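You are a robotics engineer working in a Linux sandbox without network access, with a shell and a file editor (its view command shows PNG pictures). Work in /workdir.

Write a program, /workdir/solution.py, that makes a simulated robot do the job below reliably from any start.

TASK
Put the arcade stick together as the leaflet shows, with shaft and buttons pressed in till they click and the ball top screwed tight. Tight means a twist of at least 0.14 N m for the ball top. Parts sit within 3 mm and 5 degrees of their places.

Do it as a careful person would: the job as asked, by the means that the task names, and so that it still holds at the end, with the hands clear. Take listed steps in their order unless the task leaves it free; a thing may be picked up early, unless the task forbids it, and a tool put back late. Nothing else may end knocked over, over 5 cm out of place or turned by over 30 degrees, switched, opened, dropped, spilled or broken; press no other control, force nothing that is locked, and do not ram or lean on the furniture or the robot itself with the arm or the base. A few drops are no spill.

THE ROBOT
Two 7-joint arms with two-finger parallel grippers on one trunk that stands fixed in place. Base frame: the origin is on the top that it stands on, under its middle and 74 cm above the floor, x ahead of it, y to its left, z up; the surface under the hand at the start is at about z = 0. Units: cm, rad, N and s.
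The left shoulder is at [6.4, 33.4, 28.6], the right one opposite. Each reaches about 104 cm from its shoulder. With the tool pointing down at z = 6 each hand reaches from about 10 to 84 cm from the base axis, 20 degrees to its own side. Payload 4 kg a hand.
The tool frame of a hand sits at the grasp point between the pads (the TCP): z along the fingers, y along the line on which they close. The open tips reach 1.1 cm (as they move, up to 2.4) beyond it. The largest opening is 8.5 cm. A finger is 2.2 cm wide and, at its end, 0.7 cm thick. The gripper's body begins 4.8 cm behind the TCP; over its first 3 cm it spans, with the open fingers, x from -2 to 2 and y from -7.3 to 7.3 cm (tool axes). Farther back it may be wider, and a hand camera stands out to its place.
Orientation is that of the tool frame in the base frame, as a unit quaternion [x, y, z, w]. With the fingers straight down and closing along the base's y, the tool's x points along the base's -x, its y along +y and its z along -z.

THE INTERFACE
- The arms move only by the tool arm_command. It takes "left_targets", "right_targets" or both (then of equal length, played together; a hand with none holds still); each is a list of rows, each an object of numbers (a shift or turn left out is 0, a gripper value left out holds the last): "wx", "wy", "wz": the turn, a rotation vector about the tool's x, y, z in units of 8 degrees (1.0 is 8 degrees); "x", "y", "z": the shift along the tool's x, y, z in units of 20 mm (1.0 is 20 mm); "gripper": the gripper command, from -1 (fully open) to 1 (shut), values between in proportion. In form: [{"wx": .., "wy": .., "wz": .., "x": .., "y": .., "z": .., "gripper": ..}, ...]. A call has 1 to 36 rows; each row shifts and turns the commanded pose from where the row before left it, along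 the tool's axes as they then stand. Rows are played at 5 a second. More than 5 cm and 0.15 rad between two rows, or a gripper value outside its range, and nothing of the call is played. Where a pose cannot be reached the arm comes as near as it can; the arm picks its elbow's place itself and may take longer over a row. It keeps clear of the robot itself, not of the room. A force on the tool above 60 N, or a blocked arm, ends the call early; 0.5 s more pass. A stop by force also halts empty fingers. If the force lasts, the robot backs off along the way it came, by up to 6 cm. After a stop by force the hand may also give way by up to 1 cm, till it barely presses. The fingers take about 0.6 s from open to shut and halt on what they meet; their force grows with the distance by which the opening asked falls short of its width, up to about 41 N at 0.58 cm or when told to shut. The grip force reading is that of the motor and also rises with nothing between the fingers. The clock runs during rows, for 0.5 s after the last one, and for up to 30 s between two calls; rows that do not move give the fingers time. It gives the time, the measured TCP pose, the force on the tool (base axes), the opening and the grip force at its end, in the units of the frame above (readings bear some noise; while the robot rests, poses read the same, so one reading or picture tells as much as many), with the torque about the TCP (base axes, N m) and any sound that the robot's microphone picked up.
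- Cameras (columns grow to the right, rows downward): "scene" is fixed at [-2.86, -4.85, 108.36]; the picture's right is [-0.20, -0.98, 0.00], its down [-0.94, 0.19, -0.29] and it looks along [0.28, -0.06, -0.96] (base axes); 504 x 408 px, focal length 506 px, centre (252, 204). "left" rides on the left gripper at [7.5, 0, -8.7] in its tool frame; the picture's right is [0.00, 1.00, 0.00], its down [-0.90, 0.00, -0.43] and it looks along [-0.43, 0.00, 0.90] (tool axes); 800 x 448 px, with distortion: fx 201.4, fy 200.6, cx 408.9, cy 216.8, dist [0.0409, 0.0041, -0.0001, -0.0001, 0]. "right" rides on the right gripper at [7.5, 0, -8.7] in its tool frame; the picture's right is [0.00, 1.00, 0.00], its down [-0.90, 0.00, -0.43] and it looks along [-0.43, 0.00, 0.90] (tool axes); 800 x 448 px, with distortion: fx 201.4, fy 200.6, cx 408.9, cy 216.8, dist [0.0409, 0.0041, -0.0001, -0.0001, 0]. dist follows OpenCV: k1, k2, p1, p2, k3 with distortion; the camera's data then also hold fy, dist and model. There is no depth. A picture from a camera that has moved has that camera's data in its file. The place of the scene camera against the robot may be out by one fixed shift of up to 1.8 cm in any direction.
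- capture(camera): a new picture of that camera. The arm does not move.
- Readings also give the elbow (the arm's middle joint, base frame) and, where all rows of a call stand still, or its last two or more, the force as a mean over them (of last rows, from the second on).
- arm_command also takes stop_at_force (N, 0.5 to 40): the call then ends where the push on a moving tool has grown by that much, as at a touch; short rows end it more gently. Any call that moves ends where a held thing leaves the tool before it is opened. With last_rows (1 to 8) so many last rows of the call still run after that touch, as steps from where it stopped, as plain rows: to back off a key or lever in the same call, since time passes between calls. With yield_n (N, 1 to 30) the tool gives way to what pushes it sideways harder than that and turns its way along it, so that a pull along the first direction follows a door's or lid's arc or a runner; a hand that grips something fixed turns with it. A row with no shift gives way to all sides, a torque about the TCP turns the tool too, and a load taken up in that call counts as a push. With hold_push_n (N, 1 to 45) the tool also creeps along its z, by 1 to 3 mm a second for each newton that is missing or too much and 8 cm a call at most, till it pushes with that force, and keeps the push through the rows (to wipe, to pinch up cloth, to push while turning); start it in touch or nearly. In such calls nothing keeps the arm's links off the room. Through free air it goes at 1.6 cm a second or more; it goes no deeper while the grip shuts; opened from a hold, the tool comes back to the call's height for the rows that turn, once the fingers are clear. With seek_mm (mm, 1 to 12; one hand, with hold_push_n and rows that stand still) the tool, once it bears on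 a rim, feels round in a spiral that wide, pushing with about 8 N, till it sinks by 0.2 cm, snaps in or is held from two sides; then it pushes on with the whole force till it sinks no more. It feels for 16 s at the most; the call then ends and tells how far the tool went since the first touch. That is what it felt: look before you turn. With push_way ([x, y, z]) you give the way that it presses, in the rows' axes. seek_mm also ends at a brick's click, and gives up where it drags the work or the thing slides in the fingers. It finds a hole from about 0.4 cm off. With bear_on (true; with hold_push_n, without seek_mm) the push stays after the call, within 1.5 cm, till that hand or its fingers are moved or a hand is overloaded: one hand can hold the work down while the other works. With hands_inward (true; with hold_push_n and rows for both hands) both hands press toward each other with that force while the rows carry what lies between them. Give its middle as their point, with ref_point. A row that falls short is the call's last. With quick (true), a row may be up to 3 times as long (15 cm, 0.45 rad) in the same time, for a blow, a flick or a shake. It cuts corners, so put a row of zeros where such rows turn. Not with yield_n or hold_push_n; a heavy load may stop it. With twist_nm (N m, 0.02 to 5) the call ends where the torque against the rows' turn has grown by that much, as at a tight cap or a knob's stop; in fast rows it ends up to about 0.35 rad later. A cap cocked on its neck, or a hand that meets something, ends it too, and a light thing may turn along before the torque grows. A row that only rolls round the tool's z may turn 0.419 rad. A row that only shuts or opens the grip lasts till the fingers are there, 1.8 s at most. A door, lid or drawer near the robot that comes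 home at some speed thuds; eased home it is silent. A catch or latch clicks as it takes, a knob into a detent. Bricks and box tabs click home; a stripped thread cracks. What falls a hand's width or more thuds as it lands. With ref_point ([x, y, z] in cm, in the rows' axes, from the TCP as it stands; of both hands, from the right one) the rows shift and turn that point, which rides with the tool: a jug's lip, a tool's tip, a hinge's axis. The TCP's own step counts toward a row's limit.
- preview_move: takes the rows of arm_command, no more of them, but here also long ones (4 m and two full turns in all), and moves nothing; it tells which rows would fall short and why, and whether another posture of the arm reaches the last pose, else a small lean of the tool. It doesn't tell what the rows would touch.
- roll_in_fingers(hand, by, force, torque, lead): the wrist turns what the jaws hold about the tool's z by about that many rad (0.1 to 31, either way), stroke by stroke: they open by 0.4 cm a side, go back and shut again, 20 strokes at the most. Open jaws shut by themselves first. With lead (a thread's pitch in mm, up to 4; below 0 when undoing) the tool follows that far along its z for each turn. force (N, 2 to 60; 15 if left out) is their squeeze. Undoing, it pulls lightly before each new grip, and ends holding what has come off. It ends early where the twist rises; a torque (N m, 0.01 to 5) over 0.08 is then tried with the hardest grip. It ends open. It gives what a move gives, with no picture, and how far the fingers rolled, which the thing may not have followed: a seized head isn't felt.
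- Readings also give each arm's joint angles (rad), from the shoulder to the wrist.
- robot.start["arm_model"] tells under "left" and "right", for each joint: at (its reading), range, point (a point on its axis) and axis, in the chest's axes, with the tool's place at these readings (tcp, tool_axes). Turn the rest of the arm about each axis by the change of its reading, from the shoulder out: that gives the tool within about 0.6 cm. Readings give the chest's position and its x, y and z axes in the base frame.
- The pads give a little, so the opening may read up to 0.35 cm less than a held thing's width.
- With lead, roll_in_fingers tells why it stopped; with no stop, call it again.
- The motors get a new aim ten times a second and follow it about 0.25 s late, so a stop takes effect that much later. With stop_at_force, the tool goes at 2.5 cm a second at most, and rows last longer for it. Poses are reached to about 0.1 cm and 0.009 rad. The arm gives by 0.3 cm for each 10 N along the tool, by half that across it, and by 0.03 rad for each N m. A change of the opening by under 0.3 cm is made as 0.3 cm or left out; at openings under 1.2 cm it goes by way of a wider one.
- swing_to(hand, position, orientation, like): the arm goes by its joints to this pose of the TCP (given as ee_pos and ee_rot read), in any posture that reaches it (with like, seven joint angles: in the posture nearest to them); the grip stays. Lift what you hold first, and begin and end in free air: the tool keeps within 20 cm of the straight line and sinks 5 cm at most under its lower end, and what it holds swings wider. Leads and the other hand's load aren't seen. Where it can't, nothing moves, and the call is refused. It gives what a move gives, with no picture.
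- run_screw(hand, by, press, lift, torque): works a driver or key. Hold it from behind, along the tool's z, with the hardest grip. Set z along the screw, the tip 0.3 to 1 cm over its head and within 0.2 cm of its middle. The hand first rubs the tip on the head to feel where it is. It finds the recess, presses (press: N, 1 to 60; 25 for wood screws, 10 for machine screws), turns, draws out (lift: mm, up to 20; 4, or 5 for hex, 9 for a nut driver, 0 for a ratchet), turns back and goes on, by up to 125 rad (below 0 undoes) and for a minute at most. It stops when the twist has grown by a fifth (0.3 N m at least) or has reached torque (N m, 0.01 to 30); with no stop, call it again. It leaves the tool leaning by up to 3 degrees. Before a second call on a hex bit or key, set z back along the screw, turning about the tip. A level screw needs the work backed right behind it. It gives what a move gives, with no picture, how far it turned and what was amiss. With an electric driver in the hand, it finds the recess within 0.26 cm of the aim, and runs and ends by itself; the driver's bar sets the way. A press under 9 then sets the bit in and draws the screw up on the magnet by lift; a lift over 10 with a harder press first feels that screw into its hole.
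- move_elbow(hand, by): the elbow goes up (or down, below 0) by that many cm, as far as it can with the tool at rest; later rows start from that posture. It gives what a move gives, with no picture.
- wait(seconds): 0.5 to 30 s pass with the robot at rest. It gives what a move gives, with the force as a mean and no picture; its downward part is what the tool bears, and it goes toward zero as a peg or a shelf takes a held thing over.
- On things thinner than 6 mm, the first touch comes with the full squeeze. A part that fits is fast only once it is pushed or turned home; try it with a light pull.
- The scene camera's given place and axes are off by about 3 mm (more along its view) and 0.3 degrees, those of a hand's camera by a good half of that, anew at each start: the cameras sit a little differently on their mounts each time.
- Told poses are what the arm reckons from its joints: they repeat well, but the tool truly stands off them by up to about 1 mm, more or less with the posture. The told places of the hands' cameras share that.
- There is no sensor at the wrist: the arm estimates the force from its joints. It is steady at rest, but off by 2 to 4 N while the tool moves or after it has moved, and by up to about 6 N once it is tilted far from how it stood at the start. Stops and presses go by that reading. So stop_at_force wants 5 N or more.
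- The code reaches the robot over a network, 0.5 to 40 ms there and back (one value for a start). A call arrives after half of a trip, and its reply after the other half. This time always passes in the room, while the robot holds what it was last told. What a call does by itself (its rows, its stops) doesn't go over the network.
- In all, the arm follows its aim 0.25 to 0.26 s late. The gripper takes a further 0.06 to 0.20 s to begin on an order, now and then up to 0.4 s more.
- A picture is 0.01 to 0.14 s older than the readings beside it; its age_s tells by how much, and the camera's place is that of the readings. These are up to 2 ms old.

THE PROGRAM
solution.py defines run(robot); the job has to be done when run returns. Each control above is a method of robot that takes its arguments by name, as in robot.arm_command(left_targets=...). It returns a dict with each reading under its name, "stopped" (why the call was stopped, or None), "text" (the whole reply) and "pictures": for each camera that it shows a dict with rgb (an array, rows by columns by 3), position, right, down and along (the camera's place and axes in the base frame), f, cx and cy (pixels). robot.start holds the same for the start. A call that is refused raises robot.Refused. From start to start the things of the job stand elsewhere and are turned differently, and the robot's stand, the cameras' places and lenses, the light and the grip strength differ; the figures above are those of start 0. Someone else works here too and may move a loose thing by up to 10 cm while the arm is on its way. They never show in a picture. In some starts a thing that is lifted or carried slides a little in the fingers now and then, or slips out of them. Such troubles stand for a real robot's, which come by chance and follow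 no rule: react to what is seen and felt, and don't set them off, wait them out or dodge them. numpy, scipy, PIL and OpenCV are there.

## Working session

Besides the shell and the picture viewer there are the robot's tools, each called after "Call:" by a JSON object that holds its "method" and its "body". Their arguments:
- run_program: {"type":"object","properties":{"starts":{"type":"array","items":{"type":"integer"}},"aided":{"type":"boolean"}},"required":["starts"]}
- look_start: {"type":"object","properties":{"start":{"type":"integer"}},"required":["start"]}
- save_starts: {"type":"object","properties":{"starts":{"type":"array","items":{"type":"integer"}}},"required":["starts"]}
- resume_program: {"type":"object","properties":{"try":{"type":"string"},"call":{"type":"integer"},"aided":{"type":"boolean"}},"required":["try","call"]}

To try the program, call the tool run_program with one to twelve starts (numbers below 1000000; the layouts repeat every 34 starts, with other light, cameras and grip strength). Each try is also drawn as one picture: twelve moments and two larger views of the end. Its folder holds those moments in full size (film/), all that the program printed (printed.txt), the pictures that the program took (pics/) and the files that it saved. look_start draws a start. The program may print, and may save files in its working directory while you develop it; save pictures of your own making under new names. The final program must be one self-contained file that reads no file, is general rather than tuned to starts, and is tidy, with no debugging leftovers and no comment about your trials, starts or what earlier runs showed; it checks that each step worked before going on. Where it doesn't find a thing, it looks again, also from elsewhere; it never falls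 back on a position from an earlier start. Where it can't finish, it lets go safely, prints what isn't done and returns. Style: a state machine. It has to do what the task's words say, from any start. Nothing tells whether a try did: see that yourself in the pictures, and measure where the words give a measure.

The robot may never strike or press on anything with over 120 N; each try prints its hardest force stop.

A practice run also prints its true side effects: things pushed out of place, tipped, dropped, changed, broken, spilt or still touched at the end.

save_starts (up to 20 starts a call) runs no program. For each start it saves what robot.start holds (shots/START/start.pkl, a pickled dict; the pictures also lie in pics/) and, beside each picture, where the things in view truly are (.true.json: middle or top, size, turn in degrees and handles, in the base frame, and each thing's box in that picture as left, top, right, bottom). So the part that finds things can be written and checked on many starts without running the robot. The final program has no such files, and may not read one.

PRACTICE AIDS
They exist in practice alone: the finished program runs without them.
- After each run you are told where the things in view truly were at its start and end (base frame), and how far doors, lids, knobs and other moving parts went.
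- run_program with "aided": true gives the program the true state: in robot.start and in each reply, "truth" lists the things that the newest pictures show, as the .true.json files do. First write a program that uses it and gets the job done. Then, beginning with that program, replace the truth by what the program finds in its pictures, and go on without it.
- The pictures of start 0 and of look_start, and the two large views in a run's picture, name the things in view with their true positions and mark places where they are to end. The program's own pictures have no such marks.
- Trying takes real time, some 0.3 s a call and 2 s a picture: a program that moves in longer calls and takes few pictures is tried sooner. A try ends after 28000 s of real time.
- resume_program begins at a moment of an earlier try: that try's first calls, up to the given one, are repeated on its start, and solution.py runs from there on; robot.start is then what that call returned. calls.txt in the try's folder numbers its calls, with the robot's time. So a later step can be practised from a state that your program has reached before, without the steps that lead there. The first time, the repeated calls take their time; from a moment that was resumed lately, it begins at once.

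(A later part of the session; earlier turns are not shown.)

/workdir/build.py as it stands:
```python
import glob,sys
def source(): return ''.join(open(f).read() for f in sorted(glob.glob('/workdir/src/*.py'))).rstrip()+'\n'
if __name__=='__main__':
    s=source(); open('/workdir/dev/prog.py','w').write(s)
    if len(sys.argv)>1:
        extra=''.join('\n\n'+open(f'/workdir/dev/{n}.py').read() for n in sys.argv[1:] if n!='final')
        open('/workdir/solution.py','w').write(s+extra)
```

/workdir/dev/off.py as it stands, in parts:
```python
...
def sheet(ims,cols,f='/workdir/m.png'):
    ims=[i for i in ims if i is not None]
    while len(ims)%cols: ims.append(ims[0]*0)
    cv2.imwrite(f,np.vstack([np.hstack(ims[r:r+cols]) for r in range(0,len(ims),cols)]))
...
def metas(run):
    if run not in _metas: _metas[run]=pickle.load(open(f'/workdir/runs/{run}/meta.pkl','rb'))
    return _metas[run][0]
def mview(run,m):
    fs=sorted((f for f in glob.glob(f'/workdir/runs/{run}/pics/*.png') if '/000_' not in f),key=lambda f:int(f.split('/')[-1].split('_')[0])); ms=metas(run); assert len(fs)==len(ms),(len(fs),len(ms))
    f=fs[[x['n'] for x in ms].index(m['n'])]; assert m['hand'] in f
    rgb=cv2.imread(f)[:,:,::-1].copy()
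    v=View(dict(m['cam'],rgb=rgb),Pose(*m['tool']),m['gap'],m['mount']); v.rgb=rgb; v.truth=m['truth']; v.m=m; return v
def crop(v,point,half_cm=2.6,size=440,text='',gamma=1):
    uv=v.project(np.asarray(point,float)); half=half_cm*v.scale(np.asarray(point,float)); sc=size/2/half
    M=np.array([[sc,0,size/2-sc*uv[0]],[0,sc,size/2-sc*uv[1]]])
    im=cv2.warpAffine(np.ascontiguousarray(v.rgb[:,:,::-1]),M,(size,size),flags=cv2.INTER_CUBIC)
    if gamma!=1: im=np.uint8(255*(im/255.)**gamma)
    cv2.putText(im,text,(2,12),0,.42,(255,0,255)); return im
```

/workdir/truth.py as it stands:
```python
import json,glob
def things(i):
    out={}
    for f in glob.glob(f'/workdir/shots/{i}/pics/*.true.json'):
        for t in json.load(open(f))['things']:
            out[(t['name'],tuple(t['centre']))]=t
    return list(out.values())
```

```bash
cd /workdir; cat src/50_parts.py
```

```text
# ------------------------------------------------------------- finding parts

Spot = namedtuple("Spot", "colour middle area length weight")


def tints(rgb):
    """Red over green, green over blue, and brightness, all as logarithms."""
    return np.log(rgb + 8.0) @ np.array([[1, 0, 1 / 3], [-1, 1, 1 / 3], [0, -1, 1 / 3]], np.float32)


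def colour_masks(rg, gb, light):
    """Which colour the tints stand for, when taken against the ground a part stands on."""
    masks = {"red": (rg > 0.45) & (gb < 0.5), "green": (rg < -0.35) & (gb > 0.05),
             "blue": (rg < -0.2) & (gb < -0.42), "yellow": (gb > 0.45) & (np.abs(rg) < 0.22) & (light > -1)}
    plain = (np.abs(rg) < 0.33) & (gb > -0.42) & (gb < 0.35)
    masks["black"] = plain & (light < -0.5)
    masks["white"] = plain & (light > 0.07) & (gb < -0.07)
    masks["metal"] = plain & ((gb < -0.1) | (light < -0.25))
    return masks


def against_ground(view, ground, like_ground, level):
    """A picture's tints, taken against a ground whose brightness may change from place to place."""
    tint, width = tints(view.image), int(9 * view.focal[0] / (view.eye[2] - level)) | 1
    grey = np.where(like_ground, tint[..., 2], ground[2])
    around = cv2.medianBlur(np.uint8(grey * 44), min(width, 99)) / 44 + 0.01
    return tint[..., 0] - ground[0], tint[..., 1] - ground[1], tint[..., 2] - around


def patches(view, mask, colour, level, thinnest):
    """The patches of a mask that have the size of a part of this colour."""
    mask = cv2.morphologyEx(np.uint8(mask), cv2.MORPH_OPEN, np.ones((thinnest, thinnest), np.uint8))
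    mask = cv2.morphologyEx(mask, cv2.MORPH_CLOSE, np.ones((3, 3), np.uint8))
    for contour in cv2.findContours(mask, cv2.RETR_EXTERNAL, cv2.CHAIN_APPROX_NONE)[0]:
        if len(contour) < 10:
            continue
        rim = view.on_level(cv2.convexHull(contour)[:, 0], level + (0.45 if colour == "metal" else 1.6))
        middle = (rim.min(0) + rim.max(0)) / 2
        steep = unit(view.eye - middle)[2]
        area = cv2.contourArea(rim[:, :2].astype(np.float32)) * steep
        length = 2 * np.linalg.norm(rim - middle, axis=1).max()
        if steep > 0.55 and 0.9 < area < 17 and length < 8.5 and (colour != "metal" or length > max(5, 0.7 * area)):
            yield Spot(colour, middle, area, length, steep ** 2)


def find_spots(view, clear, ground):
    """Patches of a part's colour and size that lie by themselves on the table, whose tint is given."""
    tint = tints(view.image) - ground
    like_ground = (np.abs(tint[..., 0] - 0.06) < 0.17) & (np.abs(tint[..., 1] - 0.08) < 0.24) & (tint[..., 2] > -1) & clear
    spots = []
    for colour, mask in colour_masks(*against_ground(view, ground, like_ground, 0)).items():
        for spot in patches(view, mask & clear, colour, 0, 2):
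            ring = view.project(spot.middle + circle(spot.length / 2 + 1.0, 32))
            shown = view.shows(ring, clear)
            if shown.sum() >= 8 and view.shows(ring, like_ground).sum() > 0.7 * shown.sum():
                spots.append(spot._replace(weight=spot.weight * shown.mean()))
    return spots


def outline(shape, foot, axis, eye):
    """The edges of a part that an eye sees: points, tangents, and weights (1 on the silhouette)."""
    if shape is BALL:
        centre = foot + axis * shape.grip
        share = BALL_RIM / np.linalg.norm(eye - centre)
        spokes = circle(1, 48) @ axes_about(unit(eye - centre)).T
        points = centre + (eye - centre) * share ** 2 + spokes * BALL_RIM * np.sqrt(1 - share ** 2)
        return points, np.cross(unit(eye - centre), spokes), np.ones(48)
    axes = axes_about(axis, eye - foot)
    eye = (eye - foot) @ axes
    rings = list(shape.profile) + [(shape.bore, z) for z in (0, shape.height) if shape.bore]
    spokes = [circle(1, int(8 + 20 * r)) for r, _ in rings]
    points = [r * s + z * UP for (r, z), s in zip(rings, spokes)]
    tangents = [np.cross(UP, s) for s in spokes]
    for (r0, z0), (r1, z1) in zip(shape.profile, shape.profile[1:]):
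        facing = r0 / max(eye[0], 1e-6)
        if z1 - z0 > 0.5 and facing < 1:
            for side in (-1, 1):
                heights = span(z0 + 0.15, z1 - 0.15, 0.2)
                points.append(grid([r0 * facing], [side * r0 * np.sqrt(1 - facing ** 2)], heights))
                tangents.append(np.tile(UP, (len(heights), 1)))
    sight = axes_about(unit(eye - shape.height / 2 * UP))

    def flat(p):
        q = (eye - p) @ sight
        return (q[:, :2] / q[:, 2:] * np.linalg.norm(eye) * 20 + 100).astype(np.int32).clip(0, 199)

    body = np.zeros((200, 200), np.uint8)
    for low, high in zip(points, points[1:len(shape.profile)]):
        cv2.fillConvexPoly(body, cv2.convexHull(flat(np.r_[low, high])), 1)
    points, tangents = np.concatenate(points), np.concatenate(tangents)
    at = flat(points)
    inner = cv2.erode(body, np.ones((3, 3), np.uint8))[at[:, 1], at[:, 0]] > 0
    way = points[:, None] + np.geomspace(0.1, 4, 22)[:, None] * unit(eye - points)[:, None]
    radii, heights = np.array(shape.profile).T
    off_axis = np.hypot(way[..., 0], way[..., 1])
    hidden = ((off_axis < np.interp(way[..., 2], heights, radii, 0, 0) - 0.01) & (off_axis > shape.bore)).any(1)
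    return foot + points[~hidden] @ axes.T, tangents[~hidden] @ axes.T, np.where(inner, 0.15, 1)[~hidden]


class EdgeMaps:
    """How near each pixel of a window is to a thin edge, for eight directions of edge."""

    def __init__(self, view, middle, radius):
        size = np.array(view.image.shape[1::-1])
        centre, half = view.project(middle), min(radius * 1.3 * view.scale(middle), 160)
        self.low = np.clip(centre - half, 0, size - 8).astype(int)
        high = np.clip(centre + half, self.low + 8, size).astype(int)
        window = np.s_[self.low[1]:high[1], self.low[0]:high[0]]
        image = cv2.GaussianBlur(view.image[window], (0, 0), 0.7)
        gx, gy = (cv2.Sobel(image, -1, *order) / 8 for order in ((1, 0), (0, 1)))
        xx, xy, yy = (gx * gx).mean(2), (gx * gy).mean(2), (gy * gy).mean(2)
        heading = 0.5 * np.arctan2(2 * xy, xx - yy)
        slope = np.sqrt(xx + yy)
        pixels = np.dstack(np.meshgrid(*map(np.arange, slope.shape[::-1])))
        step = np.dstack([np.cos(heading), np.sin(heading)])
        ridge = slope >= np.maximum(view.sample(slope, pixels + step), view.sample(slope, pixels - step))
        strength = (slope / view.level[window]) ** 2
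        thin = ridge * strength / (strength + 0.025 ** 2)
        self.maps = np.array([np.minimum(3.2 * cv2.GaussianBlur(
            np.float32(thin * np.cos(heading - k * np.pi / 8) ** 12), (0, 0), 1.3), 1) for k in range(8)])
        self.clear = view.clear[window]
        self.view = view

    def scores(self, shape, feet, axis, ends=False):
        """How well the part's outline, or mainly its two ends, meets edges for each of several places of its foot."""
        view, foot = self.view, feet.mean(0)
        points, tangents, weights = outline(shape, foot, axis, view.eye)
        pixels, normals = view.normals(points, tangents)
        if ends:
            weights = np.sqrt(weights) * (0.1 + normals[:, 1] ** 2)
        heading = np.rint(np.arctan2(normals[:, 1], normals[:, 0]) * 8 / np.pi).astype(int) % 8
        half = axis * shape.height / 2
        size = view.scale(feet + half) / view.scale(foot + half)
        at = view.project(feet + half)[:, None] + size[:, None, None] * (pixels - view.project(foot + half))
        at = np.rint(at - self.low).astype(int)
        x, y = at[..., 0].clip(0, self.clear.shape[1] - 1), at[..., 1].clip(0, self.clear.shape[0] - 1)
        shown = self.clear[y, x] & (x == at[..., 0]) & (y == at[..., 1])
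        return (np.where(shown, self.maps[heading, y, x], 0.4) @ weights) / weights.sum()


def refine(views, part, axes, spread, reaches=(2.5, 1.5, 1.5)):
    """Lay a part's outline onto pictures, shifting and turning it along some axes within a spread."""
    shape, pivot = part.shape, part.pivot
    x = np.zeros(6)

    def moved(points, x):
        return (points - pivot) @ turn(axes @ x[3:]).T + pivot + axes @ x[:3]

    def errors(x):
        return np.concatenate([((view.project(moved(points, x)) - pixels) * normals).sum(1)
                               for view, (points, pixels, normals) in zip(views, seen)])

    for reach in reaches:
        foot, axis = moved(part.foot, x), turn(axes @ x[3:]) @ part.axis
        seen, weights, totals = [], [], []
        for view in views:
            points, tangents, weight = outline(shape, foot, axis, view.eye)
            pixels, normals = view.normals(points, tangents)
            offset, found = view.edges(pixels, normals, reach)
            at_start = (points - pivot - axes @ x[:3]) @ turn(axes @ x[3:]) + pivot
            seen.append((at_start[found], (pixels + offset[:, None] * normals)[found], normals[found]))
            weights.append(weight[found])
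            totals.append(max(weight @ view.shows(pixels), 0.4 * weight.sum()))
        weight = np.concatenate(weights)
        for _ in range(3):
            error = errors(x)
            slopes = np.array([errors(x + d) - error for d in np.eye(6) * 1e-3]).T / 1e-3
            trust = weight / (1 + (error / 0.6) ** 2)
            x -= np.linalg.solve(slopes.T * trust @ slopes + np.diag(spread ** -2.0),
                                 slopes.T * trust @ error + x / spread ** 2)
    met = np.split(weight * np.exp(-(errors(x) / 1.0) ** 2), np.cumsum([len(w) for w in weights])[:-1])
    shares = [m.sum() / total for m, total in zip(met, totals)]
    # Other round things easily meet the ball's bare circle, so it counts for less.
    score = (np.mean(shares) + min(shares)) / 2 * (0.85 if shape is BALL else 1)
    return Part(shape, part.colour, moved(part.foot, x), turn(axes @ x[3:]) @ part.axis, score)


def sag(shape, axis):
    """How far a part with this axis reaches below the middle of its foot."""
    return max(r * np.hypot(axis[0], axis[1]) - z * axis[2] for r, z in shape.profile)


def resting_axes(shape, level):
    """The ways in which a part can lie on a level, when it doesn't stand."""
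    def tilted(degrees, count):
        return list(circle(np.sin(np.radians(degrees)), count) + np.cos(np.radians(degrees)) * UP)

    if level in SUNK:
        return tilted(20, 8) + tilted(40, 14) + tilted(60, 16) + tilted(150, 10) + [-UP]
    if shape is BALL:
        return []
    if shape is COLLAR:
        return tilted(25, 12) + tilted(45, 12) + tilted(145, 12) + [-UP]
    if shape is SLEEVE:
        return tilted(90, 30)[:15]
    if shape is SHAFT:
        return tilted(90, 48)
    return tilted(83, 18) + [-UP]


def search(view, near, colour, shape, axes, level, reach):
    """The best place near a point for each of these axes of a part that rests on a level."""
    maps = EdgeMaps(view, near, reach + max(shape.height / 2, shape.radius) + 1.5)
    steps = span(-reach, reach, 1.2 / view.scale(near))
    finds = []
    for axis in axes:
        lift = level + sag(shape, axis) + axis[2] * shape.height / 2
        middle = view.on_level(view.project(near), lift)
        feet = middle - axis * shape.height / 2 + grid(steps, steps, [0])
        scores = maps.scores(shape, feet, axis)
        finds.append(Part(shape, colour, feet[np.argmax(scores)], axis, scores.max()))
    return finds


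# How far a fit may shift and turn a part that stands, lies, leans on something, is held, or is in its place.
STANDING = np.array([1, 1, 1e-3, 1e-4, 1e-4, 1e-4])
LYING = np.array([1, 1, 0.03, 0.005, 0.005, 0.3])
LEANING = np.array([1, 1, 0.7, 0.3, 0.3, 0.3])
HELD = np.array([0.3, 0.15, 0.08, 0.005, 0.02, 1e-4])
SEATED = np.array([0.03, 0.03, 0.3, 1e-4, 1e-4, 1e-4])


def best_of(parts):
    return max(parts, key=lambda part: part.score)


def identify(views, near, colour, shapes, levels, reach=1.2, thorough=True):
    """Which of some shapes the thing near a point has, and how it rests on one of the levels."""
    view = views[-1]
    best = best_of(refine(views, search(view, near, colour, shape, [UP], level, reach)[0], np.eye(3), STANDING)
                   for shape in shapes for level in levels)
    if best.shape is SHAFT:     # it can only lie
        best.score = 0
    elif best.score > (0.68 if len(views) > 1 else 0.6) or not thorough:
        return best
    finds = [find for shape in shapes for level in levels
             for find in search(view, near, colour, shape, resting_axes(shape, level), level, reach)]
    finds = sorted(finds, key=lambda find: -find.score)[:6]
    for spread, margin in ((LYING, 0.08), (LEANING, 0.04 if SUNK[0] in levels else 0.2)):
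        fits = [refine(views, find, np.eye(3), spread, (3, 2.5, 1.5, 1.5)) for find in finds]
        fits = [fit for fit in fits if fit.axis[2] < 0.97 and fit.score > best.score + margin]
        best = best_of(fits or [best])
    return best


def find_shaft(views, near, reach):
    """Place the shaft together with its holder, which shows better, and then score the shaft alone."""
    both = refine(views, search(views[-1], near, "metal", IN_HOLDER, [UP], BOARD[2], reach)[0], np.eye(3), STANDING)
    return refine(views, replace(both, shape=SHAFT), np.eye(3), STANDING / 100, (1.5,))


def find_hole(views, ball):
    """The direction from the ball's centre in which its hole shows as a dark spot, or None."""
    k = np.arange(3000)
    z, around = 1 - k / 1500, k * np.pi * (3 - np.sqrt(5))
    ways = np.c_[np.sqrt(1 - z * z) * np.cos(around), np.sqrt(1 - z * z) * np.sin(around), z]
    side = unit(np.cross(ways, (0.3, 0.5, 0.8)))
    spokes = circle(1, 12)[:, :1] * side[:, None] + circle(1, 12)[:, 1:2] * np.cross(ways, side)[:, None]
    total, count = np.zeros(len(ways)), np.zeros(len(ways))
    for view in views:
        red = np.log(view.image[..., 0] + 10)
        inner, outer = (view.sample(red, view.project(ball.pivot + 1.62 * ways[:, None] + radius * spokes))
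                        for radius in (0.1, 0.55))
        facing = ways @ unit(view.eye - ball.pivot) > 0.5
        total += facing * (np.percentile(outer, 15, axis=1) - inner.mean(1))
        count += facing
    darkness = total / np.maximum(count, 1)
    if darkness.max() < 0.3:
        return None
    return unit(ways[darkness > 0.8 * darkness.max()].mean(0))


def hanging(load, gap):
    """A held part, slid as far as it must have for the fingers to have shut to this gap."""
    tips = (tip_reach(gap) * UP - load.foot) @ load.axis
    too_wide = [z for r, z in load.shape.profile if 2 * r > gap + 0.27]
    return load.lowered(max(max(too_wide) + 0.1 - tips, 0)) if too_wide and load.axis[2] < -0.8 else load


def find_load(view, load, slides, doubtful):
    """How a held part sits in the fingers, given how it sat before and how far it may have slid since."""
    tool, shape = view.tool, load.shape
    before, spread = load.in_base(tool), HELD * (1, 1, 0.02 if shape is BALL else 1, 1, 1, 1)
    kept = refine([view], before, tool.R, spread, (5, 3, 2, 1.5))
    if kept.score > 0.42 and not doubtful:
        return kept.in_tool(tool)
    maps = EdgeMaps(view, before.middle, shape.height / 2 + 3)
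    shifts = grid(span(-1.0, 1.0, 0.06), [0], slides) @ tool.R.T
    finds = []
    for angle in span(-0.3, 0.3, 0.15 / shape.grip) if shape is not BALL else [0]:
        part = load.turned_to(turn((0, angle, 0)) @ load.axis).in_base(tool)
        scores = maps.scores(shape, part.foot + shifts, part.axis, ends=True)
        scores -= 0.06 * np.linalg.norm(shifts, axis=1) + 0.3 * abs(angle)
        finds.append(replace(part, foot=part.foot + shifts[np.argmax(scores)], score=scores.max()))
    return refine([view], best_of(finds), tool.R, spread, (1.5, 1.5)).in_tool(tool)
```

```bash
cd /workdir; cat src/60_scene.py; cat dev/ll.sh; cat dev/off.py
```

```text
# ----------------------------------------------------------------- the scene


class Scene:
    """What is known of the things on the table."""

    def __init__(self):
        self.case = self.leaflet = self.board = None
        self.table = None       # corners of the table top
        self.parts = []         # the loose parts
        self.fitted = []        # the steps that are done
        self.shaft_taken = False
        self.ball_axis = UP     # where its hole can't be seen, the ball stands on it; None once it has rolled

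    def leaflet_solid(self):
        return self.leaflet.world(np.r_[leaflet_face(*grid(span(-21.3, 21.3, 3), span(0, 30.8, 3)).T),
                                        block((-21.3, 21.3), (0, 19.8), (0, 0), 3)])

    def blinds(self):
        """The large things that hide the table."""
        bases = [np.concatenate([circle(ARM_BASE_RADIUS, 16) + (*base, z) for z in span(0, 42, 3)])
                 for base in ARM_BASES]
        case = self.case.world(block((-15, 15), (-10, 10), (0, PANEL), 3))
        return [case, self.leaflet_solid(), MAST_FOOT, MAST_BRACKET, MAST_POLE, *bases]

    def inside_table(self, point):
        return cv2.pointPolygonTest(self.table, (float(point[0]), float(point[1])), True)

    def levels(self, point):
        """The heights of what a part at this point may rest on."""
        local = self.case.local(point)[:2]
        if np.all(np.abs(local) < (15, 10)):
            by_hole = any(np.hypot(*(local - step.place)) < 2.5 for step in HOLES if step not in self.fitted)
            return [PANEL, *SUNK] if by_hole else [PANEL]
        if self.board is None:
            return [0.0]
        beyond = np.max(np.abs(self.board.local(point)[:2]) - BOARD[:2])
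        return [BOARD[2]] if beyond < -1.2 else [0.0] if beyond > 1.2 else [0.0, BOARD[2]]

    def is_holder(self, point):
        return self.board is not None and np.hypot(*(self.board.local(point)[:2] - HOLDER[:2])) < 1.6

    def entry(self, step):
        """Where the hand leads the foot of a step's part."""
        return self.case.world((*step.place, step.entry))

    def seated(self, step):
        """A step's part as it belongs."""
        return Part(step.shape, step.colour, self.case.world((*step.place, step.foot)), UP)

    def free_spots(self, heights):
        """Places on the bare table where a part can be set down, the roomiest kind that there is."""
        spots = np.array([spot for spot in grid(span(10, 60, 2.5), span(-60, 60, 2.5), [0])
                          if self.inside_table(spot) > 12 and self.leaflet.local(spot)[1] < -5])
        for radius in (6, 4.5, 3):
            disc = np.concatenate([circle(r, 16) for r in span(0, radius, 1.5)]) + 0.1 * UP
            free = heights.room(spots[:, None] + disc, 1.0) > 0
            if free.sum() >= 12:
                break
        return spots[free]

    def survey(self, views):
        """Find everything anew in pictures from high up, given as a list for each camera."""
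        every = [view for some in views for view in some]
        self.case = find_case(every, self.fitted) or self.case
        if self.case is not None and self.leaflet is None:
            self.leaflet = find_leaflet(every, self.case)
        if self.leaflet is None:
            return None
        clears = [[view.clear & ~view.mask(self.blinds(), 2) for view in some] for some in views]
        tints_of = [table_tint(some, clear, self.case) for some, clear in zip(views, clears)]
        clears, grounds = sum(clears, []), [tint for some, tint in zip(views, tints_of) for _ in some]
        self.table = find_table(every, clears, grounds, self.case)
        board, shafts = find_board(every, clears, self.table), []
        if board is not None:
            self.board, shaft = shaft_in_holder(every, board)
            shafts = [shaft] * (not self.shaft_taken)
        parts = merge_parts([part for seen in zip(every, clears, grounds) for part in parts_in_view(*seen, self)])
        self.parts = [part for part in parts if part.score > 0.4] + shafts
        return tints_of

    def footprints(self, without):
        """Everything on the table as (points of its footprint, its top)."""
        yield self.case.world(block((-15, 15), (-10, 10), (0, 0), 30)), PANEL
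        for depth in span(0, LEAFLET_TOP * np.tan(LEAFLET_LEAN), 0.4):
            yield (self.leaflet.world(block((-21.4, 21.4), (depth - 0.2, 20), (0, 0), 50)),
                   (depth + 0.4) / np.tan(LEAFLET_LEAN))
        if self.board is not None:
            yield self.board.world(block((-BOARD[0], BOARD[0]), (-BOARD[1], BOARD[1]), (0, 0), 30)), BOARD[2]
            for x, y, radius, top in (HOLDER, *PEGS):
                yield self.board.world(circle(radius, 12) + (x, y, 0)), top
        fitted = [self.seated(step) for step in self.fitted if step not in without]
        for part in fitted + [part for part in self.parts if part not in without]:
            rings = part.rings()
            for low, high in zip(rings, rings[1:]):
                yield np.r_[low, high], max(low[:, 2].max(), high[:, 2].max())


class Heights:
    """How high things stand at each place of the table, widened by a margin."""
    PER_CM = 5

    def __init__(self, scene, idle, without=(), shunned=()):
        self.shunned = shunned      # poses on the way to which the hand has been blocked
        self.robot = np.zeros((PLAN_SIZE[::-1] * self.PER_CM).astype(int), np.uint8)
        self.maps = {0: self.robot + int(FURNITURE * self.PER_CM)}
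        if scene.table is None:
            self.maps[0][:] = (LEAFLET_TOP + 0.5) * self.PER_CM
        else:
            self.draw(self.maps[0], [(scene.table, 0), *scene.footprints(without)])
        self.draw(self.robot, [(MAST_FOOT, 4.6), (MAST_BRACKET, 11.2), (MAST_POLE, 51),
                               (carried(HAND_BODY, idle), 51)]
                  + [(circle(ARM_BASE_RADIUS, 24) + (*base, 0), 51) for base in ARM_BASES])
        self.robot = self.widen(self.robot, 0.4)
        # Anyone may move the case, so paths stay above it wherever it is.
        self.loose = max([PANEL] + [step.foot + step.shape.height for step in scene.fitted if step not in without])

    def cells(self, points):
        return np.rint((points[..., :2] - PLAN_ORIGIN) * self.PER_CM).astype(np.int32)

    def draw(self, layer, footprints):
        for points, top in sorted(footprints, key=lambda item: item[1]):
            cv2.fillConvexPoly(layer, cv2.convexHull(self.cells(points)), int(round(top * self.PER_CM)))

    def widen(self, layer, margin):
        size = 2 * round(margin * self.PER_CM) + 1
        return cv2.dilate(layer, cv2.getStructuringElement(cv2.MORPH_ELLIPSE, (size, size)))

    def room(self, points, margin):
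        """The least height of the points, along their last axis, over what is under them."""
        if margin not in self.maps:
            self.maps[margin] = np.maximum(self.widen(self.maps[0], margin), self.robot)
        cells = np.clip(self.cells(points), 0, np.array(self.robot.shape[::-1]) - 1)
        tops = self.maps[margin][cells[..., 1], cells[..., 0]]
        return (points[..., 2] - np.where(tops == 255, 999, tops / self.PER_CM)).min(-1)


def table_tint(views, clears, case):
    """The tint of the table in one camera's pictures, taken round the case."""
    ring = case.world(block((-36, 36), (-20, 14), (0, 0), 1))
    samples = [tints(view.sample(view.image, view.project(ring)[None])[0])[view.shows(view.project(ring), clear)]
               for view, clear in zip(views, clears)]
    return np.median(np.concatenate(samples), 0)


def find_table(views, clears, grounds, case):
    """The corners of the plain, table-coloured rectangle round the case."""
    points = plan_points(2, 0)
    votes = np.zeros(points.shape[:2])
    for view, clear, ground in zip(views, clears, grounds):
        pixels = view.project(points)
        tint = tints(view.sample(view.image, pixels)) - ground
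        plain = (np.abs(tint[..., 0]) < 0.07) & (np.abs(tint[..., 1]) < 0.1) & (np.abs(tint[..., 2]) < 0.55)
        votes += view.shows(pixels, clear) * unit(view.eye - points)[..., 2] ** 3 * np.where(plain, 1, -1.5)
    plain = cv2.morphologyEx(np.uint8(votes > 0.05), cv2.MORPH_OPEN, np.ones((7, 7), np.uint8))
    plain |= np.all(np.abs(case.local(points)[..., :2]) < (21, 16), -1) & (votes >= 0)
    labels = cv2.connectedComponents(plain, connectivity=4)[1]
    x, y = np.rint((np.array(case[:2]) - PLAN_ORIGIN) * 2).astype(int)
    return cv2.boxPoints(cv2.minAreaRect(points[labels == labels[y, x]][:, :2].astype(np.float32)))


def parts_in_view(view, clear, ground, scene, known=()):
    """The parts, beyond some known ones, that one picture shows on the table; their shapes are first guesses."""
    spots = [spot for spot in find_spots(view, clear, ground)
             if scene.inside_table(spot.middle) > 1.5 and not scene.is_holder(spot.middle)
             and (spot.colour != "metal" or scene.shaft_taken and len(scene.fitted) == len(HOLES))]
    parts = []
    for spot in spots:
        if any(np.linalg.norm((part.middle - spot.middle)[:2]) < 2.6 for part in known):
            continue
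        others = [other for other in spots if other is not spot
                  and np.linalg.norm(other.middle - spot.middle) < 3.3]
        if spot.colour in PLAIN and any(
                other.colour not in PLAIN or other.area > 0.6 * spot.area
                and (PLAIN.index(other.colour), other.area) > (PLAIN.index(spot.colour), spot.area) for other in others):
            continue    # the shadow of another part, or a glint on it
        shapes, levels = SHAPES_OF_COLOUR[spot.colour], scene.levels(spot.middle)
        part = identify([view], spot.middle, spot.colour, shapes, levels, thorough=False)
        if part.score > 0.3 and spot.area > (1.2 if spot.colour in PLAIN else 3):
            part.score *= spot.weight
            parts.append(part)
    return parts


def strays_in_view(view, scene, step):
    """Spots on the panel that may be a step's part, which has fallen there."""
    case = scene.case
    panel = view.clear & view.mask([case.world(block((-14.2, 14.2), (-9.2, 9.2), (PANEL, PANEL), 2))], 0)
    panel &= ~view.mask([np.concatenate(scene.seated(done).rings()[-6:]) for done in scene.fitted], 2)
    holes = view.mask([case.world(circle(radius, 16) + (*hole.place, PANEL))
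                       for hole, radius in [*HOLES.items(), (STEPS[-1], 1.2)]], 2)
    if not (panel & ~holes).any():
        return []
    rg, gb, light = against_ground(view, np.median(tints(view.image)[panel & ~holes], 0), panel & ~holes, PANEL)
    plain = (np.abs(rg) < 0.25) & (np.abs(gb) < 0.3)
    masks = colour_masks(rg, gb, light) | {"green": rg < -0.8, "white": plain & (light > 0.13), "black": ~holes & (light < -0.6),
                                           "metal": plain & ~holes & (np.abs(light) > 0.2)}
    thinnest = 2 if step.shape is SHAFT else round(0.5 * view.scale(case.world((0, 0, PANEL))))
    return [spot for spot in patches(view, masks[step.colour] & panel, step.colour, PANEL - 0.5, thinnest) if spot.area > 1.8]


def merge_parts(sightings):
    """Join the sightings of each part from several pictures; the scores add up."""
    groups = []
    for part in sorted(sightings, key=lambda part: -part.score):
        for group in groups:
            if group[0].colour == part.colour and np.linalg.norm((group[0].middle - part.middle)[:2]) < 2.4:
                group.append(part)
                break
        else:
            groups.append([part])
    parts = []
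    for group in groups:
        shape = max(SHAPES_OF_COLOUR[group[0].colour], key=lambda s: sum(p.score for p in group if p.shape is s))
        best = next(part for part in group if part.shape is shape)
        parts.append(Part(shape, best.colour, best.foot, best.axis, sum(part.score for part in group)))
    return parts


def shaft_in_holder(views, board):
    """Seek the shaft at both ends of the board: gives the board the right way round, and the shaft."""
    finds = []
    for frame in (board, Frame(board.x, board.y, board.yaw + np.pi)):
        foot = frame.world((*HOLDER[:2], BOARD[2]))
        middle = foot + SHAFT.height / 2 * UP
        seen = [search(view, middle, "metal", IN_HOLDER, [UP], BOARD[2], 0.8)[0] for view in views
                if view.shows(view.project(np.array([foot, middle]))).all() and unit(view.eye - foot)[2] > 0.6]
        finds.append((np.mean([find.score for find in seen] or [0]), frame, foot))
    score, frame, foot = max(finds, key=lambda find: find[0])
    return frame, Part(SHAFT, "metal", foot, UP, score)


#!/bin/bash
# ll.sh RUN FROMLINE TOLINE [width]
sed -n "$2,$3p" /workdir/runs/$1/log.txt | grep -v ' capture ' | sed -E 's/ q\[[^]]*\]//; s/\{.stop_at_force.: ([0-9]+)\}/sf\1/; s/the force on the tool changed.*//; s/arm_ //; s/ +/ /g; s/arcade //; s/ call [0-9]+//; s/ \([0-9.]+s\)$//; s/\[ /[/g' | cut -c1-${4:-190}
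import sys,pickle,glob,time,numpy as np,cv2
sys.path[:0]=['/workdir','/workdir/dev']
import build; open('/workdir/dev/prog.py','w').write(build.source())
import prog as P
from prog import *
import truth as _t
def things(r):
    out={(t['name'],tuple(t['centre'])):t for t in _t.things(r)}
    for f in glob.glob(f'/workdir/runs/014_start{r}/*.pkl'):
        for t in pickle.load(open(f,'rb'))['truth']:
            if not any(k[0]==t['name'] and np.linalg.norm(np.subtract(k[1],t['centre']))<1 for k in out): out[(t['name'],tuple(t['centre']))]=t
    for f in sorted(glob.glob(f'/workdir/runs/*_start*/meta.pkl')):
        if int(f.split('start')[1].split('/')[0])%34!=r or int(f.split('/')[-2][:3]) in SKIP: continue
        for m in pickle.load(open(f,'rb'))[0][:8]:
            for t in (m['truth'] or ()) if m['state']=='SURVEY' and m['fitted']==0 else ():
                if not any(k[0]==t['name'] and np.linalg.norm(np.subtract(k[1],t['centre']))<1 for k in out): out[(t['name'],tuple(t['centre']))]=t
    return list(out.values())
SKIP=()
np.set_printoptions(precision=2,suppress=True,linewidth=170)
def pose_of(st,h): return Pose(np.array(st[h+'_ee_pos'],float),Rotation.from_quat(st[h+'_ee_rot']).as_matrix())
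def oldview(f,h=None):
    d=pickle.load(open(f,'rb')); st=d['state']
    if h is None: h='left' if f.split('/')[-1][0] in 'Ll' else 'right'
    v=View(d,pose_of(st,h),st[h+'_finger_gap'],np.zeros(6)); v.truth=d.get('truth'); v.rgb=d['rgb']; return v
SURV=(1,2,4,7,13,14,17,19,22,23,24,31)
def survey(r): return [oldview(f'/workdir/runs/014_start{r}/{n}.pkl') for n in 'R1 L1 R3 L3 R0 L0 R2 L2'.split()]
def sheet(ims,cols,f='/workdir/m.png'):
    ims=[i for i in ims if i is not None]
    while len(ims)%cols: ims.append(ims[0]*0)
    cv2.imwrite(f,np.vstack([np.hstack(ims[r:r+cols]) for r in range(0,len(ims),cols)]))
def overlay(v,part,half=None,size=440,text=''):
    uv=v.project(part.middle); half=half or max(14,1.25*max(part.shape.radius*1.25,part.shape.height*.55)*v.scale(part.middle)); sc=size/2/half
    M=np.array([[sc,0,size/2-sc*uv[0]],[0,sc,size/2-sc*uv[1]]])
    im=cv2.warpAffine(np.ascontiguousarray(v.rgb[:,:,::-1]),M,(size,size),flags=cv2.INTER_CUBIC)
    if im.mean()<70: im=np.uint8(255*(im/255.)**.6)
    p,t,w=outline(part.shape,part.foot,part.axis,v.eye); px=v.project(p)
    for q,ww,sh in zip(px*sc+M[:,2],w,v.shows(px)): cv2.circle(im,(int(round(q[0])),int(round(q[1]))),1,(0,0,255) if not sh else (255,0,255) if ww==1 else (255,255,0),-1)
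    cv2.putText(im,text,(2,12),0,.42,(255,0,255)); return im
SH={s.name:s for s in (LARGE,SMALL,SHAFT,SLEEVE,COLLAR,BALL)}
def unpk(t): return None if t is None else Part(SH.get(t[0],LARGE),*t[1:])
_metas={}
def metas(run):
    if run not in _metas: _metas[run]=pickle.load(open(f'/workdir/runs/{run}/meta.pkl','rb'))
    return _metas[run][0]
def mview(run,m):
    fs=sorted((f for f in glob.glob(f'/workdir/runs/{run}/pics/*.png') if '/000_' not in f),key=lambda f:int(f.split('/')[-1].split('_')[0])); ms=metas(run); assert len(fs)==len(ms),(len(fs),len(ms))
    f=fs[[x['n'] for x in ms].index(m['n'])]; assert m['hand'] in f
    rgb=cv2.imread(f)[:,:,::-1].copy()
    v=View(dict(m['cam'],rgb=rgb),Pose(*m['tool']),m['gap'],m['mount']); v.rgb=rgb; v.truth=m['truth']; v.m=m; return v
def crop(v,point,half_cm=2.6,size=440,text='',gamma=1):
    uv=v.project(np.asarray(point,float)); half=half_cm*v.scale(np.asarray(point,float)); sc=size/2/half
    M=np.array([[sc,0,size/2-sc*uv[0]],[0,sc,size/2-sc*uv[1]]])
    im=cv2.warpAffine(np.ascontiguousarray(v.rgb[:,:,::-1]),M,(size,size),flags=cv2.INTER_CUBIC)
    if gamma!=1: im=np.uint8(255*(im/255.)**gamma)
    cv2.putText(im,text,(2,12),0,.42,(255,0,255)); return im
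```

```bash
cd /workdir; cat src/20_job.py
```

```text
# ----------------------------------------------------- the job and its parts


@dataclass(frozen=True, eq=False, repr=False)
class Shape:
    """A round part, measured from the middle of its foot along its axis."""
    name: str
    profile: tuple      # outline from foot to top, as (radius, height)
    grip: float         # height at which the pads take it
    width: float        # its width there
    bite: float         # how far the tips reach past that height
    slant: float        # most degrees between fingers and axis while it is put in
    bore: float = 0.0   # radius of the hole right through it
    floor: float = -99  # the tips have to stay above this height of the part
    play: float = 0.35  # how far the fingers' gap may differ from the width

    @property
    def height(self):
        return self.profile[-1][1]

    @property
    def radius(self):
        return max(r for r, _ in self.profile)


LARGE = Shape("large button", ((1.41, 0), (1.48, .14), (1.48, 2.02), (1.7, 2.02), (1.54, 2.31),
                               (1.12, 2.31), (1.12, 2.7), (0.98, 2.8)),
              grip=2.2, width=3.4, bite=1.15, slant=16)
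SMALL = Shape("small button", ((1.11, 0), (1.18, .14), (1.18, 2.02), (1.4, 2.02), (1.24, 2.31),
                               (0.88, 2.31), (0.88, 2.7), (0.74, 2.8)),
              grip=2.2, width=2.8, bite=1.15, slant=16)
SHAFT = Shape("shaft", ((.33, 0), (.45, .2), (.45, 6.2), (.3, 6.2), (.3, 6.9)),
              grip=5.3, width=0.9, bite=1.1, slant=36)
IN_HOLDER = replace(SHAFT, profile=((.98, 0), (.98, 1.55), (.47, 1.55), *SHAFT.profile[2:]))
SLEEVE = Shape("sleeve", ((.68, 0), (.68, 3.8)),
               grip=3.0, width=1.4, bite=0.9, slant=16, bore=0.5)
COLLAR = Shape("dust collar", ((1.88, 0), (1.88, .15), (1.1, .3), (1.1, 1.1)),
               grip=0.9, width=2.1, bite=0.45, slant=16, bore=0.8, floor=0.3)
BY_RIM = replace(COLLAR, grip=0.08, width=3.75, bite=0.55, slant=-99, floor=-99)
BALL = Shape("ball top", tuple((1.75 * np.sin(a), 1.65 - 1.75 * np.cos(a)) for a in np.linspace(0.34, np.pi, 12)),
             grip=1.65, width=3.5, bite=1.15, slant=1)
BALL_RIM = 1.71     # its gloss hides the last bit of its radius
SHAPES_OF_COLOUR = {"red": (LARGE, BALL), "yellow": (LARGE,), "green": (LARGE,), "blue": (LARGE,),
                    "white": (SMALL,), "black": (SMALL, SLEEVE, COLLAR), "metal": (SHAFT,)}
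PLAIN = ("black", "white", "metal")     # a spot of one of these may be a shade or glint of one that comes later

PANEL = 5.8                 # height of the case's panel
SUNK = (5.0, 4.3)           # how low a button may reach that lies askew in a hole
LEVER = (-9.2, -1.2)        # the shaft's socket on the panel
STUD = 10.55                # height of the top of the fitted shaft


@dataclass(frozen=True, eq=False)
class Step:
    """What goes where on the panel, and the heights of its foot on the way in."""
    shape: Shape
    colour: str
    place: tuple
    mouth: float = PANEL            # where it meets what it goes into or onto
    entry: float = PANEL - 0.6      # how far the hand leads it
    caught: float = PANEL - 0.35    # from where on it can no longer be stray
    foot: float = 3.8               # where it ends


STEPS = (
    Step(SMALL, "white", (6.8, 6.8)), Step(SMALL, "black", (10.8, 6.8)),
    Step(LARGE, "red", (-1.2, -0.8)), Step(LARGE, "yellow", (2.9, 0.6)),
    Step(LARGE, "green", (7.0, 0.6)), Step(LARGE, "blue", (11.1, -0.1)),
    Step(LARGE, "green", (-1.2, -5.0)), Step(LARGE, "blue", (2.9, -3.6)),
    Step(LARGE, "red", (7.0, -3.6)), Step(LARGE, "yellow", (11.1, -4.3)),
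    Step(SHAFT, "metal", LEVER, entry=4.4, caught=5.1, foot=3.65),
    Step(SLEEVE, "black", LEVER, mouth=STUD, entry=PANEL + 0.1, caught=7.0, foot=PANEL),
    Step(COLLAR, "black", LEVER, mouth=STUD, entry=PANEL + 0.1, caught=7.0, foot=PANEL),
    Step(BALL, "red", LEVER, mouth=STUD, entry=STUD - 0.45, caught=STUD + 0.25, foot=9.75))
HOLES = {step: 1.5 if step.shape is LARGE else 1.2 for step in STEPS if step.place != LEVER}

# The leaflet leans back on its stand. Its drawings, as (darkness, corners on the sheet).
LEAFLET_LEAN = np.radians(30)
LEAFLET_TOP = 26.5
LEAFLET_INK = (
    (1.0, ((4.9, 1.6), (15.1, 1.6), (15.1, 8.4), (4.9, 8.4))),
    (1.0, ((-15.4, 4.2), (-7.2, 1.7), (-5, 6.7), (-13.3, 9.2))),
    (1.0, ((-19.4, 21.3), (-12.6, 19.3), (-11, 23.3), (-17.7, 25.2))),
    (0.5, ((0.8, 21.3), (7.4, 19.3), (9.1, 23.3), (2.5, 25.2))),
    (0.5, ((10.8, 21.3), (17.4, 19.3), (19.1, 23.3), (12.5, 25.2))),
    (0.4, ((-10, 19), (-3, 19), (-2.2, 22), (-10, 24.2))),
    (0.4, ((-17.5, 10), (-10, 10), (-10, 14), (-15.5, 15.4))),
    (0.4, ((-8.4, 10), (0, 10), (0, 14.5), (-5.6, 16))),
    (0.4, ((1.3, 10), (10, 10), (10, 15), (4.4, 16.6))),
    (0.4, ((12, 10), (20, 10), (20, 13.5), (14.3, 15))))

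# The wooden board that holds the shaft, with its holder and pegs as (x, y, radius, top).
BOARD = (8.4, 5.45, 1.0)
HOLDER = (-5.6, 2.75, 0.95, 2.6)
PEGS = ((0.0, 2.75, 0.4, 2.1), (5.6, 2.0, 0.3, 1.7))


@dataclass(eq=False)
class Part:
    """A loose part. Until it has been seen from close by, its shape is a guess."""
    shape: Shape
    colour: str
    foot: np.ndarray
    axis: np.ndarray
    score: float = 0.0
    sure: bool = False

    @property
    def middle(self):
        return self.foot + self.axis * self.shape.height / 2

    @property
    def in_holder(self):
        """The shaft can stand nowhere else."""
        return self.shape is SHAFT and self.axis[2] > 0.99 and abs(self.foot[2] - BOARD[2]) < 0.3

    @property
    def on_panel(self):
        return self.middle[2] > PANEL - 0.8

    @property
    def pivot(self):
        return self.foot + self.axis * self.shape.grip

    def turned_to(self, axis):
        return replace(self, foot=self.pivot - axis * self.shape.grip, axis=axis)

    def lowered(self, by):
        return replace(self, foot=self.foot - by * self.axis)

    def rings(self):
        """Circles of points round the part, from its foot to its top."""
        return [self.foot + circle(r, 12) @ axes_about(self.axis).T + z * self.axis for r, z in self.shape.profile]

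    def in_tool(self, pose):
        return replace(self, foot=(self.foot - pose.p) @ pose.R, axis=self.axis @ pose.R)

    def in_base(self, pose):
        return replace(self, foot=pose.p + pose.R @ self.foot, axis=pose.R @ self.axis)


def tip_reach(gap):
    """How far the fingertips reach past the TCP at an opening."""
    return 1.1 + 5.7 * (np.sqrt(1 - (gap / 11.4 - 0.105) ** 2) - 0.766)


def finger_blocks(gap):
    """The pads, and the links behind them, as convex sets of points in the tool frame."""
    tip, half = tip_reach(gap), gap / 2
    pad = np.r_[block((-1.1, 1.1), (half, half + 0.8), (tip - 1, tip), 1.1),
                block((-1.1, 1.1), (half, half + 1.2), (tip - 3.8, tip - 2.4), 1.3)]
    link = np.r_[block((-1.4, 1.4), (half, half + 3), (tip - 5.3, tip - 4.3)),
                 block((-2, 2), (1.2, max(6.4, half + 3.1)), (-7.8, -5.4))]
    return [pad, pad * (1, -1, 1)], [link, link * (1, -1, 1)]


PALM = np.r_[block((-2, 2), (-3, 3), (-7, -5.4)), block((-3.8, 3.8), (-3.8, 3.8), (-10.5, -7), 1.9)]
HAND_BODY = np.r_[PALM, block((-5.6, 6.5), (-2, 2), (-12.2, -8.3), 2),
                  block((6.5, 10), (-1.5, 1.5), (-12, -8), 1.8),
                  block((3.5, 8.3), (-4.5, 4.5), (-17, -14), 2.3),
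                  np.concatenate([circle(4.2, 12) + z * UP for z in span(-31, -9, 2.5)])]

# The robot's own fixtures on the table.
ARM_BASES = ((6.0, 33.0), (6.0, -33.0))
ARM_BASE_RADIUS = 4.8
MAST_FOOT = np.r_[circle(5.3, 16), circle(5.3, 16) + 4.6 * UP]
MAST_BRACKET = block((-12, 6), (-3.1, 3.1), (0, 11.2), 3)
MAST_AXIS = (0.65, -0.15)   # its x at z = 0, and how it leans
MAST_POLE = block((-9, 1.2), (-2.1, 2.1), (11, 45), 2)
FURNITURE = 25.0            # how high things beside the table are taken to stand
```

```bash
cd /workdir; grep -n -E "^[A-Z_]+ step|INJECT" runs/023_start25/log.txt | sed -n 1,40p | cut -c1-60 | tr '\n' ';'; echo; grep -E "identify|strays|INJECT|parts:" runs/023_start25/log.txt | sed -E 's/ +/ /g; s/arcade //' | cut -c1-200 | head -24
```

```text
1:START step 0 call 0 t=0;6:SURVEY step 0 call 4 t=12;28:CHOOSE step 0 call 18 t=24;38:INSPECT step 0 call 27 t=38;43:AIM step 0 call 30 t=41;48:GRASP step 0 call 33 t=44;52:CARRY step 0 call 36 t=48;53:  INJECT row 6 of 14;55:LOST step 0 call 38 t=53;61:SEEK step 0 call 41 t=56;71:CHOOSE step 0 call 51 t=66;73:INSPECT step 0 call 51 t=66;78:AIM step 0 call 54 t=69;82:CHOOSE step 0 call 57 t=71;83:SURVEY step 0 call 57 t=71;106:CHOOSE step 0 call 73 t=96;108:INSPECT step 0 call 73 t=96;113:AIM step 0 call 76 t=101;117:CHOOSE step 0 call 79 t=108;118:SURVEY step 0 call 79 t=108;142:CHOOSE step 0 call 96 t=135;144:INSPECT step 0 call 96 t=135;148:CHOOSE step 0 call 99 t=140;149:SURVEY step 0 call 99 t=140;172:CHOOSE step 0 call 115 t=159;174:INSPECT step 0 call 115 t=159;178:CHOOSE step 0 call 118 t=164;179:SURVEY step 0 call 118 t=164;202:CHOOSE step 0 call 134 t=185;204:INSPECT step 0 call 134 t=185;208:CHOOSE step 0 call 137 t=191;209:SEEK step 0 call 137 t=191;220:CHOOSE step 0 call 147 t=201;222:INSPECT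 step 0 call 147 t=201;226:CHOOSE step 0 call 150 t=204;228:INSPECT step 0 call 150 t=204;233:AIM step 0 call 153 t=208;237:CHOOSE step 0 call 156 t=210;238:SURVEY step 0 call 156 t=210;261:CHOOSE step 0 call 172 t=235;
 parts: black small button [34. 39.] 2.5; blue large button [ 26. -44.] 2.2; green large button [ 54. -38.] 1.3; red large button [ 23. -30.] 2.5; black sleeve [42. 16.] 1.4; red large button [ 5. -21
 identify: white small button mid[42.51 24.23 1.4 ] ax[-0. -0. 1.] s0.67~ small button err[ 0.11 0.13 -0. ] tilt 0 (0.02s)
 identify: white small button mid[42.48 24.25 1.4 ] ax[-0. 0. 1.] s0.67~ small button err[0.08 0.15 0. ] tilt 0 (0.34s)
 INJECT row 6 of 14
 strays_in_view: [([32.7, -8.2, 6.9], 3.0)] (0.02s)
 identify: white small button mid[34.39 -6.89 6.4 ] ax[ 0. -0. 1.] s0.64~ large button err[-14.51 8.91 5. ] tilt 0 (0.06s)
 identify: white small button mid[34.25 -6.55 5.87] ax[-0.44 0.25 -0.87] s0.64~ large button err[-14.65 9.25 4.47] tilt 0 (0.64s)
 parts: black small button [33. 39.] 2.4; red large button [48. 8.] 1.2; blue large button [ 26. -43.] 2.0; black dust collar [25. 23.] 2.0; black sleeve [41. 16.] 1.9; green large button [ 47. -24.] 
 identify: white small button mid[32.1 14.38 1.33] ax[-0.03 0.99 0.12] s0.47~ small button err[-1.2 1.28 0.03] tilt 84 (0.25s)
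 identify: white small button mid[31.5 14.39 1.4 ] ax[ 0. -0. 1.] s0.31~ small button err[-1.8 1.29 0.1 ] tilt 84 (0.29s)
 parts: black small button [33. 39.] 2.5; blue large button [ 26. -44.] 2.2; green large button [ 47. -25.] 2.2; blue large button [ 20. -22.] 2.0; red large button [ 23. -30.] 2.5; yellow large butto
 identify: white small button mid[33.49 12.81 1.32] ax[ 0.71 -0.69 0.12] s0.38~ small button err[ 0.19 -0.29 0.02] tilt 84 (0.21s)
 parts: black small button [33. 39.] 2.4; red large button [48. 8.] 1.2; blue large button [ 26. -43.] 2.0; black dust collar [25. 23.] 2.0; black sleeve [41. 16.] 1.9; green large button [ 47. -24.] 
 identify: white small button mid[33.49 13.11 1.4 ] ax[-0. 0. 1.] s0.38~ small button err[0.19 0.01 0.1 ] tilt 84 (0.24s)
 parts: black small button [33. 39.] 2.5; blue large button [ 20. -22.] 2.0; green large button [ 47. -25.] 2.3; green large button [ 54. -38.] 1.3; blue large button [ 26. -44.] 2.2; red large button
 identify: white small button mid[33.5 13.14 1.4 ] ax[-0. 0. 1.] s0.38~ small button err[0.2 0.04 0.1 ] tilt 84 (0.20s)
 strays_in_view: [([32.6, -8.2, 6.9], 2.8)] (0.02s)
 strays_in_view: [([42.0, -12.2, 6.9], 4.4)] (0.01s)
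 identify: white small button mid[ 40.84 -10.72 5.7 ] ax[-0. 0. -1.] s0.57~ large button err[-8.06 5.08 4.3 ] tilt 0 (0.62s)
 identify: white small button mid[34.17 -6.52 6.01] ax[ 0.35 -0.34 0.88] s0.82~ large button err[-14.73 9.28 4.61] tilt 0 (0.55s)
 identify: white small button mid[34.06 -6.39 5.27] ax[-0.49 0.22 -0.84] s0.51~ large button err[-14.84 9.41 3.87] tilt 0 (0.52s)
 parts: black small button [33. 39.] 2.4; red large button [48. 8.] 1.2; blue large button [ 26. -43.] 2.0; black dust collar [24. 23.] 2.0; black sleeve [41. 16.] 1.9; green large button [ 47. -24.] 
 identify: white small button mid[31.83 14.34 1.33] ax[0.03 0.99 0.12] s0.40~ small button err[-1.47 1.24 0.03] tilt 84 (0.19s)
 parts: black small button [33. 39.] 2.5; green large button [ 54. -38.] 1.3; blue large button [ 26. -44.] 2.1; red large button [ 23. -30.] 2.5; red large button [ 5. -21.] 1.4; green large button [
```

```bash
cd /workdir/dev; cat > v1.py <<'E'
import sys
from off import *
run=sys.argv[1]; pt=np.array(eval(sys.argv[2])); ns=eval(sys.argv[3]); half=float(sys.argv[4]) if len(sys.argv)>4 else 4
ms=[m for m in metas(run) if m['n'] in ns]
sheet([crop(mview(run,m),pt,half,300,'%d %s'%(m['n'],m['state'])) for m in ms],4); print([m['n'] for m in ms])
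E
python - <<'E'
from off import *
print([(m['n'],m['state'][:3]) for m in metas('023_start25') if m['state']!='SURVEY'])
E
```

```text
[(21, 'CHO'), (24, 'CHO'), (27, 'CHO'), (30, 'INS'), (33, 'AIM'), (41, 'LOS'), (45, 'SEE'), (48, 'SEE'), (51, 'SEE'), (54, 'INS'), (57, 'AIM'), (76, 'INS'), (79, 'AIM'), (99, 'INS'), (118, 'INS'), (137, 'INS'), (141, 'SEE'), (144, 'SEE'), (147, 'SEE'), (150, 'INS'), (153, 'INS'), (156, 'AIM'), (175, 'INS'), (194, 'INS'), (198, 'SEE'), (201, 'SEE'), (204, 'SEE'), (207, 'INS'), (210, 'AIM'), (213, 'INS'), (216, 'AIM'), (219, 'AIM')]
```

```bash
cd /workdir/dev; python - <<'E'
from off import *
run='023_start25'; M={m['n']:m for m in metas(run)}
ims=[crop(mview(run,M[n]),(33.3,13.1,1.3),4,300,'%d %s'%(n,M[n]['state'])) for n in (76,79,99,118)]+[crop(mview(run,M[n]),(34,-7,5.8),6,300,'%d %s'%(n,M[n]['state'])) for n in (45,48,54,57)]
sheet(ims,4)
E
```

```text
(no output)
```

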